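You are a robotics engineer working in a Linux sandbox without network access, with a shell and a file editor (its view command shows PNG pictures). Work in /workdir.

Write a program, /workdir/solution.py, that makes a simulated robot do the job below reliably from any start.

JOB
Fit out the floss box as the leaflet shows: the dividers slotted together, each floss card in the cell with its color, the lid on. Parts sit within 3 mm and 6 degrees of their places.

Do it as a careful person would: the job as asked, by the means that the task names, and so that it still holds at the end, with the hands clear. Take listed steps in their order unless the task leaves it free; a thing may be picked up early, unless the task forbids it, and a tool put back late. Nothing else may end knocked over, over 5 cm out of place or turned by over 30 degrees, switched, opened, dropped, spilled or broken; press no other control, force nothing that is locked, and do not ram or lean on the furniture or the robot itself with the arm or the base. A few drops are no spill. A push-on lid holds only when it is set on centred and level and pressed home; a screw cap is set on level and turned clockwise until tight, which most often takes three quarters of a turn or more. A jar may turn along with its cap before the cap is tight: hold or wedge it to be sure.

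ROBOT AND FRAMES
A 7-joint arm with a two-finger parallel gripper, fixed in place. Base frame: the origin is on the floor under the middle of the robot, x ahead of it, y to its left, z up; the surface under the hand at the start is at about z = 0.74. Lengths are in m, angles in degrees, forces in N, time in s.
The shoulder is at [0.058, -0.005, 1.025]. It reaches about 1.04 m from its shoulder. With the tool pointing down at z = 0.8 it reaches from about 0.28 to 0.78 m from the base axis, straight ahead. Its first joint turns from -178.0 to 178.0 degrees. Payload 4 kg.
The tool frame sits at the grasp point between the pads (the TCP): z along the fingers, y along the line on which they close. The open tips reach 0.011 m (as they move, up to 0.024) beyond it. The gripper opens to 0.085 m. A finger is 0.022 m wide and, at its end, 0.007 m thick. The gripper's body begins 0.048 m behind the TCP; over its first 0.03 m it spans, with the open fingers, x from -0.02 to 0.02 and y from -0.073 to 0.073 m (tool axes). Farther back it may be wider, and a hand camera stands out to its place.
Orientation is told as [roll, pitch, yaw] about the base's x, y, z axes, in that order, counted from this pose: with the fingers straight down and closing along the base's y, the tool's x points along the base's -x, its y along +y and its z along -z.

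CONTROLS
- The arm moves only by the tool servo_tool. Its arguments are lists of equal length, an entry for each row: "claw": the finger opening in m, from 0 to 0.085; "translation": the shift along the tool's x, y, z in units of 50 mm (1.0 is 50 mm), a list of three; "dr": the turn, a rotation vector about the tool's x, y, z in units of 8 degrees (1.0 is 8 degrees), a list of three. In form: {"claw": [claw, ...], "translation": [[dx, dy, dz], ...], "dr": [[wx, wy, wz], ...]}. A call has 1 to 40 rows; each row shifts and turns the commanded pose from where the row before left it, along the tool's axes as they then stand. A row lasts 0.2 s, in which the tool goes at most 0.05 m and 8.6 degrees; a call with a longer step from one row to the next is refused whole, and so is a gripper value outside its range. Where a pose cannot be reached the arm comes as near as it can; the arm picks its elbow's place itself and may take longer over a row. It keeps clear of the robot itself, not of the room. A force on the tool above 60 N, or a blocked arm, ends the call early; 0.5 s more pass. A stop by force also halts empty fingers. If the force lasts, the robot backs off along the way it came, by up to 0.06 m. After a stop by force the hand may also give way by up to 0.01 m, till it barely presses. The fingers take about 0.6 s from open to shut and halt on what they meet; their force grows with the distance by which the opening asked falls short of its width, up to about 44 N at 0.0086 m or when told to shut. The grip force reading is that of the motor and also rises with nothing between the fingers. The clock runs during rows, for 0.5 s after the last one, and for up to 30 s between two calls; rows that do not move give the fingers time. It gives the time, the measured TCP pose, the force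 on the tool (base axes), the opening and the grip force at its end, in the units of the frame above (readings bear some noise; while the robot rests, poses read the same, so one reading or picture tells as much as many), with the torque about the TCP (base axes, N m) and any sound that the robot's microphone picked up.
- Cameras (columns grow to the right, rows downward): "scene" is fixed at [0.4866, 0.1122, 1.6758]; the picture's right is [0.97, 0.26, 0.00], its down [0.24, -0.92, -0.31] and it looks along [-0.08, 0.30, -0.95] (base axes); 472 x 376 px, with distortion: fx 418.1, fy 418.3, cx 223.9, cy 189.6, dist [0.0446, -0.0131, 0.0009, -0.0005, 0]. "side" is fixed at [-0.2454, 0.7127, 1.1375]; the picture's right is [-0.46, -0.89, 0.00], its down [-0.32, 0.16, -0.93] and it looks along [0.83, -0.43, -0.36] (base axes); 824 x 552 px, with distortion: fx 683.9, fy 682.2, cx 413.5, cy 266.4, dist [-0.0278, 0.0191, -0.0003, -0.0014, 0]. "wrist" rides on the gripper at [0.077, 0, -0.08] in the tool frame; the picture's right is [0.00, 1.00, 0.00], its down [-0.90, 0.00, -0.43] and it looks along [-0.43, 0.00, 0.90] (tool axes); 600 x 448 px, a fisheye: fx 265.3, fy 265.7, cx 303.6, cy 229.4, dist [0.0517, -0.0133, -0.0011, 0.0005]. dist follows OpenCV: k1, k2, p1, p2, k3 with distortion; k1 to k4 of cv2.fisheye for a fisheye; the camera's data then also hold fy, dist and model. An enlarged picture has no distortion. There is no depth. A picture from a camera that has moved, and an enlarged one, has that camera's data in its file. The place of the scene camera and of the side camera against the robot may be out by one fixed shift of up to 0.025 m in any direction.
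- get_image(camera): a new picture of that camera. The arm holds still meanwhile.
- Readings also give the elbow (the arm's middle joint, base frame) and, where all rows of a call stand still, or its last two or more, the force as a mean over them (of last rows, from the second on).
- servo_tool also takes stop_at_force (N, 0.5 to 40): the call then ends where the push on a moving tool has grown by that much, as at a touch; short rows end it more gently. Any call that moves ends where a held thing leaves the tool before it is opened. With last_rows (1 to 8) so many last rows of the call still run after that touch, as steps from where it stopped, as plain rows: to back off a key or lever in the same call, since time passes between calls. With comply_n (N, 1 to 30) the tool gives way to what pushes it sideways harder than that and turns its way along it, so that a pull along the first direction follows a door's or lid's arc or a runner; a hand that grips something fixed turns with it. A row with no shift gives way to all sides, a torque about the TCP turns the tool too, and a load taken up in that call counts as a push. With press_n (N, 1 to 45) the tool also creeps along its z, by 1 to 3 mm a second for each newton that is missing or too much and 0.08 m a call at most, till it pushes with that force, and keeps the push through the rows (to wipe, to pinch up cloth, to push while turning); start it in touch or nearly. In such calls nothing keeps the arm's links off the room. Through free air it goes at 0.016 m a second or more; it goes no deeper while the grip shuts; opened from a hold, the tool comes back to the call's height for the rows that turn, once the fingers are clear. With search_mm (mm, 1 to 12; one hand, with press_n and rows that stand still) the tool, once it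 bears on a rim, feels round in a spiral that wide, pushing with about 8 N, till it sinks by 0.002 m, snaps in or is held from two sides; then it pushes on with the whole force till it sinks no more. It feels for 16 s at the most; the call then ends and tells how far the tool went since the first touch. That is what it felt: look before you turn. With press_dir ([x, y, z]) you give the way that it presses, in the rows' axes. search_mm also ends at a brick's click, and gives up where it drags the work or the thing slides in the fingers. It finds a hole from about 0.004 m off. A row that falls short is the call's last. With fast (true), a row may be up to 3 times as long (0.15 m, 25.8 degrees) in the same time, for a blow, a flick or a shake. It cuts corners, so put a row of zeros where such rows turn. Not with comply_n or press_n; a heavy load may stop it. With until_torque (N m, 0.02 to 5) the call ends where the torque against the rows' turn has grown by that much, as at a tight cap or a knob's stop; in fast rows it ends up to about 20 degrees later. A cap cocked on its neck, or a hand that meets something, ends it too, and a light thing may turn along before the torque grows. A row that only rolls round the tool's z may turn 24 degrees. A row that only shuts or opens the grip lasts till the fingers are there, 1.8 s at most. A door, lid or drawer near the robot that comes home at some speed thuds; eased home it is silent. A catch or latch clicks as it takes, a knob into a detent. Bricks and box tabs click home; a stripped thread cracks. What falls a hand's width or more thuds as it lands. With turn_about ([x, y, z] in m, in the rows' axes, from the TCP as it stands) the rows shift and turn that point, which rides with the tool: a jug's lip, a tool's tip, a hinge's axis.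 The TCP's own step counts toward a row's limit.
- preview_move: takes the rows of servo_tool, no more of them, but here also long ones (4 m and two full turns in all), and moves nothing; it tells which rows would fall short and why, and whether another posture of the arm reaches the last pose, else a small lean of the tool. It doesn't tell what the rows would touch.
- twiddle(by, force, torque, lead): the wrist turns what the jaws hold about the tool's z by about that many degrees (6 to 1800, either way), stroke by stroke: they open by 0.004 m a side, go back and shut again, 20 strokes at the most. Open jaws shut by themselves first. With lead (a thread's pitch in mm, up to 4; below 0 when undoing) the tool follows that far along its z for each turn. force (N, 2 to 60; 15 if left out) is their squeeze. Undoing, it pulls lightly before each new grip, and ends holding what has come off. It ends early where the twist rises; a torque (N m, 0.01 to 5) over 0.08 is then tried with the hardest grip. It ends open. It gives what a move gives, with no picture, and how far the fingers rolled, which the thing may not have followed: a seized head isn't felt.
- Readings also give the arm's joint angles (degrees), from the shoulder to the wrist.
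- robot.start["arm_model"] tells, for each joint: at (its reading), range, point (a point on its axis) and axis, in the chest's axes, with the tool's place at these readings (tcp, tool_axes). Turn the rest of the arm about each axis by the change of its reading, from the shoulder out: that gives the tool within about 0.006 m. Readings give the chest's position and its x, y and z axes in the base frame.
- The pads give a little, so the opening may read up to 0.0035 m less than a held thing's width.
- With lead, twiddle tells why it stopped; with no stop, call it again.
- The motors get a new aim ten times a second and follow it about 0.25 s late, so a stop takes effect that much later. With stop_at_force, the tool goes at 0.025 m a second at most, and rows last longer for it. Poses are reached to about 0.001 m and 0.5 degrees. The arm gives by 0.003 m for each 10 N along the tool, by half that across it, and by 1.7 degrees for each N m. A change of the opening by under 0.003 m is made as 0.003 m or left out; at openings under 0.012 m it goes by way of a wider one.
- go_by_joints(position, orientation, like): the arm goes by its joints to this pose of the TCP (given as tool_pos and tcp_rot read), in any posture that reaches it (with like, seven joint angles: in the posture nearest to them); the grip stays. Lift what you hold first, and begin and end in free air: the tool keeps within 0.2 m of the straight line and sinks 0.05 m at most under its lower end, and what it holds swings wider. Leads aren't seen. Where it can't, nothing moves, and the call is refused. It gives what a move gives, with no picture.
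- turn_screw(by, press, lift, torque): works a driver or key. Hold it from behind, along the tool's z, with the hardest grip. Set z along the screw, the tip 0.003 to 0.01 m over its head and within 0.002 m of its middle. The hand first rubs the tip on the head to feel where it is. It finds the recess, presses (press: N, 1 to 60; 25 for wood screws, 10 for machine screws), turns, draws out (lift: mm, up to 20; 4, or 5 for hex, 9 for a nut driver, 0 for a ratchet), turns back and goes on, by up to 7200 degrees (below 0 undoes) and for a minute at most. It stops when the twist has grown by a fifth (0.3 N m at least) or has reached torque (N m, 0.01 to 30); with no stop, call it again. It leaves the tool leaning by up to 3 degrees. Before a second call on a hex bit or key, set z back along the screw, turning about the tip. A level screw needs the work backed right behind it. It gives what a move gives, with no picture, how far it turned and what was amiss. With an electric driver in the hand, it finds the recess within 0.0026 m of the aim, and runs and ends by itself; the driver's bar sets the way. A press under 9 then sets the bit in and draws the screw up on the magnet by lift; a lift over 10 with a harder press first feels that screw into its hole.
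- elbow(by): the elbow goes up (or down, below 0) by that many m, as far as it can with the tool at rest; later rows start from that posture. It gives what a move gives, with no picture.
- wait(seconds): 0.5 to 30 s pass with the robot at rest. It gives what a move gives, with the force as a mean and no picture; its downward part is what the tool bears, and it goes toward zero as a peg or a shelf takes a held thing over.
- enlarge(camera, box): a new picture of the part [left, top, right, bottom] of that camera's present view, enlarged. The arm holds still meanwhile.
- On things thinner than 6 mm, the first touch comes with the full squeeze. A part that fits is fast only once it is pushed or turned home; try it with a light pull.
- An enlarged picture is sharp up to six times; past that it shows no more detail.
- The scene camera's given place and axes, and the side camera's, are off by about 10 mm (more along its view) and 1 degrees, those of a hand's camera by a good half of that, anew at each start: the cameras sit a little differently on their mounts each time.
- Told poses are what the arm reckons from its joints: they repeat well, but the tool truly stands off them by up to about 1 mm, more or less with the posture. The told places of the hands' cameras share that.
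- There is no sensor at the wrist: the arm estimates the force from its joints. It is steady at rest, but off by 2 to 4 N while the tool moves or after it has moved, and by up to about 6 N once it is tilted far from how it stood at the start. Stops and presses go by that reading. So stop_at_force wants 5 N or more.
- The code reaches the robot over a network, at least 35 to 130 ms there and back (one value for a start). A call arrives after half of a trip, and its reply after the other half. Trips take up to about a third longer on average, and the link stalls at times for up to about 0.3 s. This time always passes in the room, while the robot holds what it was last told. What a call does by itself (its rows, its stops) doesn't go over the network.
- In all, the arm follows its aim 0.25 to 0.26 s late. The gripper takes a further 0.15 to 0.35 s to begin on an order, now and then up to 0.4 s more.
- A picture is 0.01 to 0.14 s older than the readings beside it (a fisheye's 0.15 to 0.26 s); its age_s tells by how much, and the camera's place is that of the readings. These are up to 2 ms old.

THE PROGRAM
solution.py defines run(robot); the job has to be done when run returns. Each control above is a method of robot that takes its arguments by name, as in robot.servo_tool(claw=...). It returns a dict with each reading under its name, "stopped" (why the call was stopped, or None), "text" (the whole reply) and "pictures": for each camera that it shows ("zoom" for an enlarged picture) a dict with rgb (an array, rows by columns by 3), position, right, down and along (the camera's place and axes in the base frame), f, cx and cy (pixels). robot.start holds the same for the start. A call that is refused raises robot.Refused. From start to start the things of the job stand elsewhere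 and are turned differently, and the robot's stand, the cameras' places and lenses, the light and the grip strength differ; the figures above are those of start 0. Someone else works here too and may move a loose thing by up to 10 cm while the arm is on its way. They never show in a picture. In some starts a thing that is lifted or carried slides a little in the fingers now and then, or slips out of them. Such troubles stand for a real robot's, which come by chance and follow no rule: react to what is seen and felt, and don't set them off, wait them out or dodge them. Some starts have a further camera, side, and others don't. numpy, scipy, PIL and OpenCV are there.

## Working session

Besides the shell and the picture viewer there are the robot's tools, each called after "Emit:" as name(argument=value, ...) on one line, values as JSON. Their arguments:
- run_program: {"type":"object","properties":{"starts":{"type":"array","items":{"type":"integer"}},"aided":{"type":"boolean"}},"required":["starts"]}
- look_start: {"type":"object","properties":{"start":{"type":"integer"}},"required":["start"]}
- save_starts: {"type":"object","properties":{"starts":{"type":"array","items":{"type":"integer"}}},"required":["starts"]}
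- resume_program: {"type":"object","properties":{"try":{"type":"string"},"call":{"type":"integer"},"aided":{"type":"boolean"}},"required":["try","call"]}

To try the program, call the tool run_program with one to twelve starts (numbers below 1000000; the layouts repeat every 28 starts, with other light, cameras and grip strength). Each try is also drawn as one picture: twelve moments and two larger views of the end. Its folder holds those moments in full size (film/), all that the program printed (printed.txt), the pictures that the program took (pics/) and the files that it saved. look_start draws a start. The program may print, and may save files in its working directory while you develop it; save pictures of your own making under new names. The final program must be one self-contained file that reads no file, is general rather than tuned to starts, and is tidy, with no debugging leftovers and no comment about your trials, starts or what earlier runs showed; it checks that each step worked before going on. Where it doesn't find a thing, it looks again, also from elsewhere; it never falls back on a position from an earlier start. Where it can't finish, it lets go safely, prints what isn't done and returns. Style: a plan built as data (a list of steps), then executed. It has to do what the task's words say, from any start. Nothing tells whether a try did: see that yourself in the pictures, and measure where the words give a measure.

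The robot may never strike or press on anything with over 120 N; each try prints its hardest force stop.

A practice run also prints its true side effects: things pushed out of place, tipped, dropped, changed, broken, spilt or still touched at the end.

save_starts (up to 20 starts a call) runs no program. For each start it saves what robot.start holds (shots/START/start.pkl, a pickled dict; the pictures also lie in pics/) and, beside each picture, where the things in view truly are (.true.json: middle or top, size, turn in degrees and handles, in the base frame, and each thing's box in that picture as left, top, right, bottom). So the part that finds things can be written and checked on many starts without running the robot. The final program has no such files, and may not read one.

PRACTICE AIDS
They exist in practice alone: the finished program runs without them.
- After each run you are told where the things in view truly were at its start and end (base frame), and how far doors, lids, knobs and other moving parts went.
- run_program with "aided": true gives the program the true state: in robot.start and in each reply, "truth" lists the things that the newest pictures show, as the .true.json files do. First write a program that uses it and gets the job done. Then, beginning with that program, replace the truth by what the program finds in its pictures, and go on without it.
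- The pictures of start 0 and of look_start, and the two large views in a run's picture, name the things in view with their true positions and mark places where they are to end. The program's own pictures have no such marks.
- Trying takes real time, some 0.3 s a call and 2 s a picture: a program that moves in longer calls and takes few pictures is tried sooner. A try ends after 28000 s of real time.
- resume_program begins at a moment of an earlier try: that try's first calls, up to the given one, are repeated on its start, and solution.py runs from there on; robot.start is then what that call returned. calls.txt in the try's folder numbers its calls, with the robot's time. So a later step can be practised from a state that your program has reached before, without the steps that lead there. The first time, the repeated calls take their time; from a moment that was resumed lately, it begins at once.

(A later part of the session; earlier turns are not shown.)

```bash
cd /workdir; cat src/a_base.py src/b_shapes.py src/f_plan.py
```

```text
"""Fit out the floss box: comb strips, tab dividers, floss cards, lid.

Lengths are in mm and angles in degrees; a pose is a 4 x 4 matrix in the base frame.
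"""
import copy
import functools
import itertools

import cv2
import numpy as np
from scipy.optimize import least_squares, linear_sum_assignment
from scipy.spatial import KDTree
from scipy.spatial.distance import cdist
from scipy.spatial.transform import Rotation

inv = np.linalg.inv
norm = np.linalg.norm


class Trouble(Exception):
    """Something did not go as intended."""


# ---------------------------------------------------------------- poses

def pose(at=(0, 0, 0), turn=(0, 0, 0)):
    """Pose(s) from a place and a rotation vector in degrees."""
    at, turn = np.broadcast_arrays(np.asarray(at, float), np.asarray(turn, float))
    out = np.zeros(at.shape[:-1] + (4, 4))
    out[..., :3, :3] = Rotation.from_rotvec(np.radians(turn)).as_matrix()
    out[..., :3, 3] = at
    out[..., 3, 3] = 1
    return out


def level(x, y, z, yaw=0.0):
    return pose((x, y, z), (0, 0, yaw))


def carry(frame, points):
    return points @ np.swapaxes(frame[..., :3, :3], -1, -2) + frame[..., None, :3, 3]


def turn_of(frame):
    return np.degrees(Rotation.from_matrix(frame[..., :3, :3]).as_rotvec())


def yaw_of(frame):
    return np.degrees(np.arctan2(frame[1, 0] - frame[0, 1], frame[0, 0] + frame[1, 1]))


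def tilt_of(frame):
    return np.degrees(np.arccos(np.clip(frame[..., 2, 2], -1, 1)))


def raised(frame, by):
    return level(0, 0, by) @ frame


def wrap(angle, middle=0.0, period=360.0):
    return (angle - middle + period / 2) % period - period / 2 + middle


DOWN = pose(turn=(0, 180, 0))
HALF_TURN = level(0, 0, 0, 180)


# ---------------------------------------------------------------- arm

SHORT = "it fell short"


class Arm:
    """Straight moves of the tool, in poses."""

    def __init__(self, robot):
        self.robot = robot
        self.reading = robot.start
        self.aim = self.tool
        self.claw = self.width
        model = robot.start["arm_model"]
        shoulder, elbow, wrist = 1000 * np.array(model["point"])[[1, 3, 5]]
        self.shoulder = shoulder + np.multiply(robot.start["chest position"], 1000)
        self.links = norm(elbow - shoulder), norm(wrist - elbow)
        self.hand = norm(np.multiply(model["tcp"], 1000) - wrist)

    @property
    def tool(self):
        frame = level(*np.multiply(self.reading["tool_pos"], 1000))
        frame[:3, :3] = Rotation.from_euler("xyz", self.reading["tcp_rot"], degrees=True).as_matrix()
        return frame @ DOWN

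    @property
    def width(self):
        return 1000 * self.reading["gripper_width"]

    def easy_yaw(self, at):
        """The yaw at which the last joint is in the middle of its range: camera away from the robot."""
        return np.degrees(np.arctan2(at[1] - self.shoulder[1], at[0] - self.shoulder[0])) - 180

    def twist(self, frame):
        return abs(self.split(frame)[6])

    def reaches(self, frame):
        """Whether the joints stay clear of their stops, with the elbow up and the wrist bent down."""
        (upper, fore), (x, y, z) = self.links, frame[:3, 3] - self.hand * frame[:3, 2] - self.shoulder
        span = norm((x, y, z))
        if not 265 < span < upper + fore - 12:
            return False
        dip = np.arccos((fore ** 2 + span ** 2 - upper ** 2) / (2 * fore * span)) - np.arcsin(z / span)
        forearm = level(0, 0, 0, np.degrees(np.arctan2(y, x))) @ pose(turn=(0, np.degrees(dip), 0))
        along, _, above = frame[:3, 2] @ forearm[:3, :3]
        return along > -0.1 and above < -0.15

    def split(self, frame):
        """A tool pose as place, lean from the vertical and wrist turn from the easy yaw."""
        axis = np.cross((0, 0, -1), frame[:3, 2])
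        lean = axis / max(norm(axis), 1e-9) * (180 - tilt_of(frame))
        yaw = yaw_of(pose(turn=-lean) @ frame @ DOWN)
        return np.r_[frame[:3, 3], lean, wrap(yaw - self.easy_yaw(frame[:3, 3]))]

    def join(self, parts):
        return pose(parts[:3], parts[3:6]) @ level(0, 0, 0, parts[6] + self.easy_yaw(parts[:3])) @ DOWN

    def between(self, start, goal, step):
        """The poses after start on the straight way to the goal."""
        a, b = self.split(start), self.split(goal)
        turning = norm(b[3:6] - a[3:6]) + abs(b[6] - a[6]) + norm(b[:2] - a[:2]) / 8
        count = int(np.ceil(max(1, norm(b[:3] - a[:3]) / step, turning / min(7.5, 1.5 * step))))
        return [self.join(a + (b - a) * (k + 1) / count) for k in range(count)]

    def rows(self, start, goals, step):
        frames = [start]
        for goal in goals:
            frames += self.between(frames[-1], goal, step)
        steps = inv(np.array(frames[:-1])) @ np.array(frames[1:])
        return (steps[:, :3, 3] / 50).tolist(), (turn_of(steps) / 8).tolist()

    def move(self, *goals, claw=None, step=35.0, rest=2, **options):
        """Go through the goals; returns why the arm stopped early, or None."""
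        self.claw = self.claw if claw is None else claw
        shifts, turns = self.rows(self.aim, goals, step) if goals else ([], [])
        shifts, turns = shifts + [[0, 0, 0]] * rest, turns + [[0, 0, 0]] * rest
        for k in range(0, len(shifts), 40):
            self.reading = self.robot.servo_tool(claw=[self.claw / 1000] * len(shifts[k:k + 40]),
                                                 translation=shifts[k:k + 40], dr=turns[k:k + 40], **options)
            if self.reading["stopped"]:
                self.aim = self.tool
                return self.reading["stopped"]
        if goals:
            miss = inv(goals[-1]) @ self.tool
            if norm(miss[:3, 3]) > 2.5 or norm(turn_of(miss)) > 1.5:
                self.aim = self.tool
                return SHORT
            self.aim = pose((self.tool - goals[-1])[:3, 3] * (0.5 if rest else 0)) @ goals[-1]
        return None

    def wound_up(self):
        roll, bend, _ = self.reading["joint angles"][4:]
        return abs(roll) > 110 or bend < 0

    def unwind(self, at):
        """Go to a place by the joints, into the usual posture."""
        yaw = self.easy_yaw(at)
        self.reading = self.robot.go_by_joints(position=np.divide(at, 1000).tolist(), orientation=[0, 0, wrap(yaw)],
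                                               like=[wrap(yaw + 180), 30, 0, 90, 0, 60, 0])
        self.aim = self.tool

    def grip(self, claw):
        self.move(claw=claw, rest=1)
        return self.width


# ---------------------------------------------------------------- pictures

WAYS = 12


class View:
    """A picture with the pose of its camera."""

    def __init__(self, picture):
        self.rgb = picture["rgb"]
        self.lens = {key: value for key, value in picture.items() if key != "rgb"}
        self.frame = level(*np.multiply(picture["position"], 1000))
        axes = np.column_stack([picture["right"], picture["down"], picture["along"]])
        self.frame[:3, :3] = Rotation.from_matrix(axes).as_matrix()
        self.cache = {}

    def pixels(self, points):
        lens = self.lens
        x, y, z = np.moveaxis((points - self.frame[:3, 3]) @ self.frame[:3, :3], -1, 0)
        if lens.get("model") == "fisheye":
            off = np.hypot(x, y) + 1e-9
            angle = np.arctan2(off, z)
            gain = angle * np.polyval(np.r_[lens["dist"][::-1], 1], angle ** 2) / off
        else:
            gain = 1 / np.maximum(z, 1e-3)
            if "dist" in lens:
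                square = np.minimum((x * x + y * y) * gain ** 2, 2)
                gain = gain * (1 + lens["dist"][0] * square + lens["dist"][1] * square ** 2)
        return np.stack([lens["f"] * x * gain + lens["cx"], lens.get("fy", lens["f"]) * y * gain + lens["cy"]], -1)

    def plan(self, middle, half, grain):
        """The picture laid onto the level plane through middle; also gives each cell's place."""
        ticks = np.arange(-half, half + 1, grain)
        places = np.stack(np.broadcast_arrays(ticks[None], ticks[:, None], 0.0), -1) + middle
        uv = self.pixels(places).astype(np.float32)
        return cv2.remap(self.rgb, uv[..., 0], uv[..., 1], cv2.INTER_LINEAR), places

    def grain(self, at):
        """The width of a pixel at a place."""
        return abs((at - self.frame[:3, 3]) @ self.frame[:3, 2]) / self.lens["f"]

    def shows(self, uv, margin=4):
        return ((uv > margin) & (uv < np.array(self.rgb.shape[1::-1]) - 1 - margin)).all(-1)

    def tones(self, faint):
        """The picture over its local brightness; for the clear lid its violet tinge is brought out."""
        if faint not in self.cache:
            tones = cv2.GaussianBlur(self.rgb.astype(np.float32), (0, 0), 1.5 if faint else 0.8)
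            tones /= cv2.GaussianBlur(tones.mean(2), (0, 0), 20)[..., None] + 25
            self.cache[faint] = tones @ np.float32([[.7, 2.5, 0], [.7, -5, 0], [.7, 2.5, 0]]) if faint else tones
        return self.cache[faint]

    def edges(self, faint, slack):
        """For each of WAYS directions: how strong an edge of that direction lies within slack pixels, if any."""
        if (faint, None) not in self.cache:
            dx, dy = (cv2.Sobel(self.tones(faint), cv2.CV_32F, *d) / 8 for d in ((1, 0), (0, 1)))
            xx, yy, xy = (dx * dx).sum(2), (dy * dy).sum(2), (dx * dy).sum(2)
            angle, size = np.arctan2(2 * xy, xx - yy) / 2, np.sqrt(xx + yy)
            ridge = cv2.Canny(*((5000 * size * f(angle)).astype(np.int16) for f in (np.cos, np.sin)), 60, 100,
                              L2gradient=True) > 0
            rows, columns = np.nonzero(ridge)
            off = wrap(np.degrees(angle[ridge]) - 180 / WAYS * np.arange(WAYS)[:, None], period=180)
            maps = np.zeros((WAYS,) + ridge.shape, np.uint8)
            maps[:, rows, columns] = 255 * size[ridge] / (size[ridge] + 0.03) * np.clip(1.6 - abs(off) / 18, 0, 1)
            self.cache[faint, None] = maps
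        if (faint, slack) not in self.cache:
            disc = cv2.getStructuringElement(cv2.MORPH_ELLIPSE, (2 * slack + 1,) * 2)
            self.cache[faint, slack] = np.array([cv2.GaussianBlur(cv2.dilate(m, disc), (0, 0), 0.3 + 0.6 * slack)
                                                 for m in self.cache[faint, None]])
        return self.cache[faint, slack]


def sample(image, uv):
    uv = (uv if uv.ndim == 3 else uv[None]).astype(np.float32)
    return cv2.remap(image, uv[..., 0], uv[..., 1], cv2.INTER_LINEAR, borderMode=cv2.BORDER_REPLICATE)


class Eye:
    """The wrist camera. Its mount is corrected once it has been measured."""

    def __init__(self, arm):
        self.arm = arm
        self.lens = View(arm.robot.start["pictures"]["wrist"])
        self.told = inv(arm.tool) @ self.lens.frame
        self.mount = self.told.copy()

    def view(self, picture):
        view = View(picture)
        view.tool, view.width = self.arm.tool, self.arm.width
        view.tool[:3, :3] = view.frame[:3, :3] @ self.told[:3, :3].T
        view.frame = view.tool @ self.mount
        return view

    def wide(self):
        return self.view(self.arm.robot.get_image(camera="wrist")["pictures"]["wrist"])

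    def zoom(self, at, radius):
        """An enlarged picture of the ball of that radius round a place."""
        self.lens.frame = self.arm.tool @ self.mount
        rows, columns = self.lens.rgb.shape[:2]
        half = np.clip(self.lens.lens["f"] * np.arctan(radius / norm(at - self.lens.frame[:3, 3])), 45, 150)
        u, v = np.clip(self.lens.pixels(np.asarray(at, float)), half, (columns - half, rows - half))
        box = [int(round(c)) for c in (u - half, v - half, u + half, v + half)]
        return self.view(self.arm.robot.enlarge(camera="wrist", box=box)["pictures"]["zoom"])

    def stand(self, at, distance, turn=0.0, lean=25.0, swing=0.0, ahead=12.0):
        """A reachable tool pose that shows a place from that distance, ahead of the picture's middle."""
        for extra in sorted(range(-40, 60, 4), key=abs):
            frame = level(*at, self.arm.easy_yaw(at)) @ pose(turn=(0, lean + extra, 0)) @ pose(turn=(swing, 0, 0))
            camera = frame @ level(0, 0, 0, turn) @ DOWN @ pose(turn=turn_of(self.mount))
            sight = camera[:3, :3] @ (0, -np.sin(np.radians(ahead)), np.cos(np.radians(ahead)))
            camera[:3, 3] -= distance * sight
            if self.arm.reaches(camera @ inv(self.mount)):
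                break
        return camera @ inv(self.mount)


# ---------------------------------------------------------------- shapes

def block(x, y, z):
    """A block from its three ranges; a single number stands for minus to plus that."""
    return np.array([sorted(r) if np.ndim(r) else (-r, r) for r in (x, y, z)], float).T


def loop(corners):
    return list(zip(corners, corners[1:] + corners[:1]))


def ring(x, y, z):
    (x0, y0, _), (x1, y1, _) = block(x, y, 0)
    return loop([(x0, y0, z), (x1, y0, z), (x1, y1, z), (x0, y1, z)])


def outline(half, y=0.0):
    """The edges round a plate, from the (x, z) corners of its right half."""
    return loop([(x, y, z) for x, z in half + [(-x, z) for x, z in half[::-1]]])


def plate(half, thick):
    across = [((s * x, -thick / 2, z), (s * x, thick / 2, z)) for x, z in half for s in (1, -1)]
    return outline(half, thick / 2) + outline(half, -thick / 2) + across


def dots(edges, spacing, least=0, lengthwise=1.0):
    """Points along edges, with the edges' directions; those along x may stand wider apart."""
    points, ways = [], []
    for a, b in np.array(edges, float):
        length = norm(b - a)
        count = max(round(length / spacing / (lengthwise if abs(b - a)[0] > 0.9 * length else 1) + 0.2), least)
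        points += [a + (b - a) * (0.5 + 0.9 * ((k + 0.5) / count - 0.5)) for k in range(count)]
        ways += [(b - a) / length] * count
    return np.array(points), np.array(ways)


def screened(points, eye, blocks):
    """Which points lie behind one of the blocks."""
    ray = eye - points
    ray = np.where(abs(ray) < 1e-9, 1e-9, ray)[:, None]
    near, far = (blocks[:, 0] + 0.2 - points[:, None]) / ray, (blocks[:, 1] - 0.2 - points[:, None]) / ray
    enter, leave = np.minimum(near, far).max(2), np.maximum(near, far).min(2)
    return ((leave > np.maximum(enter, 0)) & (enter < 1)).any(1)


def surface(blocks, spacing=2.0):
    points = []
    for low, high in blocks:
        ticks = [np.linspace(a, b, 2 + int((b - a) / spacing)) for a, b in zip(low, high)]
        cells = np.stack(np.meshgrid(*ticks), -1).reshape(-1, 3)
        points.append(cells[((cells == low) | (cells == high)).any(1)])
    return np.vstack(points)


class Shape:
    """What a thing fills (blocks), its edges, and a few points on them for a first search."""

    def __init__(self, blocks, edges=None, rough=None, spacing=1.5, lengthwise=1.0, faint=False):
        self.blocks, self.faint = np.array(blocks), faint
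        self.low, self.high = self.blocks[:, 0].min(0), self.blocks[:, 1].max(0)
        self.middle = (self.low + self.high) / 2
        self.twins = [np.eye(4), HALF_TURN]
        if edges:
            self.points, self.ways = dots(edges, spacing, 2, lengthwise)
            self.rough = dots(rough or edges, 4 * spacing)

    def skin(self):
        return surface(self.blocks)

    def corners(self):
        return surface(self.blocks, 25)

    def room(self, frame, points):
        """How far the nearest of the points stays outside."""
        points = frame[:3, :3].T @ (points - frame[:3, 3]).T
        points = points[:, ((points > self.low[:, None] - 5) & (points < self.high[:, None] + 5)).all(0)]
        return min(np.maximum(low[:, None] - points, points - high[:, None]).max(0).min(initial=5) for low, high in self.blocks)

    def seen(self, frame, view, others):
        points = carry(frame, self.points)
        keep = view.shows(view.pixels(points))
        for shape, place in [(self, frame), (hand_shape(view.width), view.tool), *others]:
            local = carry(inv(place), np.vstack([points[keep], view.frame[:3, 3]]))
            keep[keep] = ~screened(local[:-1], local[-1], shape.blocks)
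        return keep


def tip_of(claw):
    """How far the fingertips stand beyond the TCP at an opening."""
    return 24 - 57.15 + np.sqrt(57.15 ** 2 - (claw / 2 - 5.9) ** 2)


def hand_shape(claw):
    return hand_at(round(2 * claw) / 4)


@functools.lru_cache(None)
def hand_at(gap):
    tip = tip_of(2 * gap)
    finger = [(11, 0, 7, 0, 38), (7.5, 7, 12, 3.6, 9.5), (7.5, 7, 15, 9.5, 26), (14, 4, 24, 26, 40),
              (19, 3, 36, 40, 52), (19, 3, 52 - gap / 2, 52, tip + 48)]
    blocks = [block(x, (s * (gap + y0), s * (gap + y1)), (tip - z0, tip - z1))
              for x, y0, y1, z0, z1 in finger for s in (1, -1)]
    return Shape(blocks + [block(20, 52 + gap / 2, (-78, -48)), block(45, 52 + gap / 2, (-220, -78))])


PADS = Shape([block(12, 12, (-14, 24))])


class Plate(Shape):
    """A flat part: x along it, y through it, z up from its lower edge.

    faces are points (x, z) in its own colour and, if any, in white. holds and spare_holds are places (x, z, direction,
    depth) for a grip by the faces, at the upper edge and at the others. pinches are places (x, z, direction, width)
    for a grip across the part where it lies flat.
    """

    def __init__(self, blocks, edges, rough, thick, faces, holds, spare_holds, pinches, reversible=False, spacing=1.5):
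        super().__init__(blocks, edges, rough, spacing, lengthwise=2)
        self.thick, self.holds, self.spare_holds, self.pinches = thick, holds, spare_holds, pinches
        self.faces = [np.array([(x, 0, z) for x, z in face], float) for face in faces]
        self.height = self.high[2]
        if reversible:
            self.twins += [pose((0, 0, self.height), (180, 0, 0)) @ twin for twin in self.twins]


COMB_HALF = [(41.5, 0), (42.5, 1), (42.5, 24)] + [
    corner for x in (25.5, 8.5) for corner in
    ((x + 3.7, 24), (x + 2.5, 22), (x + 2.5, 11.5), (x - 2.5, 11.5), (x - 2.5, 22), (x - 3.7, 24))]
COMB = Plate([block(42.5, 2, (0, 11.5))] + [block(x, 2, (11.5, 24)) for x in
                                            ((-42.5, -28), (-23, -11), (-6, 6), (11, 23), (28, 42.5))],
             plate(COMB_HALF, 4), outline(COMB_HALF), thick=4,
             faces=[itertools.product((-35, -17, 0, 17, 35), (5, 19))],
             holds=[(x, 24, 0, 7.5) for x in (0, 17, -17, 25, -25)],
             spare_holds=[(x, 0, 180, 9) for x in (0, 25, -25)] + [(42.5 * s, 12, 90 * s, 12) for s in (1, -1)],
             pinches=[(x, 12, 0, 24) for x in (0, 17, -17, 33, -33)])

DIVIDER_HALF = [(6.3, 0), (7.5, 2), (7.5, 12.5), (12.5, 12.5), (12.5, 2), (13.7, 0), (51.5, 0), (52.5, 1), (52.5, 24),
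                (10, 24), (10, 35), (7, 38)]
DIVIDER = Plate([block(52.5, 2, (12.5, 24)), block(10, 2, (24, 35)), block(7, 2, (35, 38))] +
                [block(x, 2, (0, 12.5)) for x in ((-52.5, -12.5), (-7.5, 7.5), (12.5, 52.5))],
                plate(DIVIDER_HALF, 4), outline(DIVIDER_HALF), thick=4,
                faces=[[*itertools.product((-46, -24, 0, 24, 46), (6, 18)), (0, 32)]],
                holds=[(0, 38, 0, 7)] + [(x, 24, 0, 7) for x in (27, -27, 38, -38)],
                spare_holds=[(x, 0, 180, 9) for x in (0, 30, -30)] + [(52.5 * s, 12, 90 * s, 12) for s in (1, -1)],
                pinches=[(0, 19, 0, 38)] + [(x, 12, 0, 24) for x in (25, -25, 42, -42)] + [(0, 37, 90, 20)])

FLANGES = [[(16.2, z), (19, z + 2.2), (19, z + 5.3), (16.2, z + 7.5)] for z in (0, 33.5)]
FLOSS_SIDES = [((x, 0, 9), (x, 0, 32)) for x in (-15.5, 15.5)]
CARD = Plate([block(18, .75, (0, 41)), block(19, .75, (2, 39)), block(15.3, 1.5, (7.5, 33.5)), block(11, 3.7, (8.5, 32.5))],
             plate(FLANGES[0], 1.5) + plate(FLANGES[1], 1.5),
             outline(FLANGES[0]) + outline(FLANGES[1]) + FLOSS_SIDES, thick=1.5,
             faces=[itertools.product((-9, 0, 9), (13, 20.5, 28)), itertools.product((-14, -6, 6, 14), (3, 38))],
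             holds=[(x, 41, 0, 6) for x in (0, 8, -8)], spare_holds=[(19, z, 90, 7) for z in (-4, 45)],
             pinches=[(0, 20.5, 90, 38), (0, 20.5, 0, 41)], reversible=True, spacing=1.1)


def resting_card(top):
    """How a card rests in its cell with its top that far aside: upright, or with its floss against one side."""
    lean = np.sign(top) * np.arctan(max(0, abs(top) - 2.8) / 17)
    return pose((0, top - CARD.height * np.tan(lean), 0.75 * abs(lean)), (-np.degrees(lean), 0, 0))


RESTS = np.array([level(0, 0, 0, yaw) @ resting_card(top)
                  for yaw in np.arange(-9, 9.1, 1) for top in np.arange(-10, 10.1, 0.25)])
COLOURS = {"red": (165, 40, 50), "orange": (225, 110, 50), "yellow": (225, 185, 55), "green": (65, 130, 60),
           "teal": (30, 115, 115), "blue": (45, 65, 145), "purple": (120, 70, 160), "pink": (235, 145, 175),
           "grey": (145, 140, 145), "black": (50, 47, 50)}
FLOSS = {"red": (163, 66, 63), "orange": (173, 89, 44), "yellow": (163, 137, 42), "green": (49, 97, 55),
         "teal": (55, 109, 104), "blue": (48, 70, 135), "purple": (104, 62, 129), "pink": (170, 104, 129),
         "grey": (117, 110, 110), "black": (62, 60, 58)}
CELLS = {name: (side * (17 * (k % 5) - 34), side * 32.5)
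         for k, name in enumerate(COLOURS) for side in [1 if k < 5 else -1]}
COMB_TOPS = np.array([(x + d, y, 24.0) for x in range(-34, 35, 17) for d in (-2, 2) for y in (-10, 10)])
WALLS = ([block(x, 57.5, (0, 23.5)) for x in ((-46.5, -40.5), (40.5, 46.5))] +
         [block(46.5, y, (0, 23.5)) for y in ((-57.5, -53), (53, 57.5))] +
         [block(x, 61, (0, 14)) for x in ((-50, -46), (46, 50))] +
         [block(50, y, (0, 14)) for y in ((-61, -57), (57, 61))] + [block(50, 61, (-5, 0))])
PATCHES = [edge for x, y in CELLS.values() for edge in ring((x - 6, x + 6), (y - 18, y + 18), 0)]
BOX_FLOOR = Shape(WALLS, PATCHES, spacing=2)
BOX = Shape(WALLS, PATCHES + ring(45.8, 56.8, 24) + ring(46.5, 57.5, 23.3) + ring(41.2, 53.7, 24) +
            ring(40.5, 53, 23.3) + ring(50, 61, 13.4), spacing=3)


def circle(radius, z):
    return loop([(radius * np.cos(a), radius * np.sin(a), z) for a in np.arange(20) * np.pi / 10])


KNOB_COLOUR, MAT_COLOUR = (130, 60, 170), (60, 125, 90)
LID = Shape([block(49.5, 60.5, (0, 33))] + [block(x, y, (33, 52.5)) for x, y in ((8.8, 3), (6.6, 6.6), (3, 8.8))],
            ring(49.5, 60.5, 33) + ring(49.8, 60.8, 0) + circle(9.4, 52.5) + circle(9.5, 33.5), spacing=2, faint=True)
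LID_SEAT = level(0, 0, 14)
LID_TURNS = [level(0, 0, 0, yaw) for yaw in range(0, 180, 3)]
LID_TILTS = [level(0, 0, 0, bearing) @ pose(turn=(tilt, 0, 0)) @ turn
             for tilt in (7, 14, 22, 30) for bearing in range(0, 360, 30) for turn in LID_TURNS[::2]]
RAILS = {shape: Shape([block(length, (side * gap, side * (gap + 5)), (0, 5.5)) for side in (1, -1)],
                      ring(length, (gap, gap + 5), 5.5) + ring(length, (-gap, -gap - 5), 5.5))
         for shape, length, gap in ((COMB, 31, 2.3), (DIVIDER, 39.5, 2.3), (CARD, 19, 1.1))}
TABLE, FELT_OVER_FLOOR, MAT_UNDER_FLOOR, TABLE_UNDER_FLOOR = 740, 1.6, 5.2, 8.4


# ---------------------------------------------------------------- the plan

PLAN = ([("find the box and the parts", Job.survey)] +
        [(f"comb strip {k + 1}", Job.fit_in, "comb strip", level(0, y, 0)) for k, y in enumerate((10, -10))] +
        [(f"tab divider {k + 1}", Job.fit_in, "tab divider", level(x, 0, 0, 90))
         for k, x in enumerate((-25.5, -8.5, 8.5, 25.5))] +
        [("check of the dividers", Job.look_over)] +
        [(f"{colour} card", Job.fit_in, f"{colour} card", level(x, y, 0, 90)) for colour, (x, y) in CELLS.items()] +
        [("check of the contents", Job.look_over), ("lid", Job.close_box)])


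def run(robot):
    job = Job(robot)
    for k, (title, action, *arguments) in enumerate(PLAN):
        try:
            action(job, *arguments)
        except (Trouble, robot.Refused) as trouble:
            print(f"Stopped at '{title}': {trouble}. Not done:", ", ".join(step[0] for step in PLAN[k:]))
            break
    else:
        print("The floss box is fitted out and closed.")
    job.stand_clear()
```

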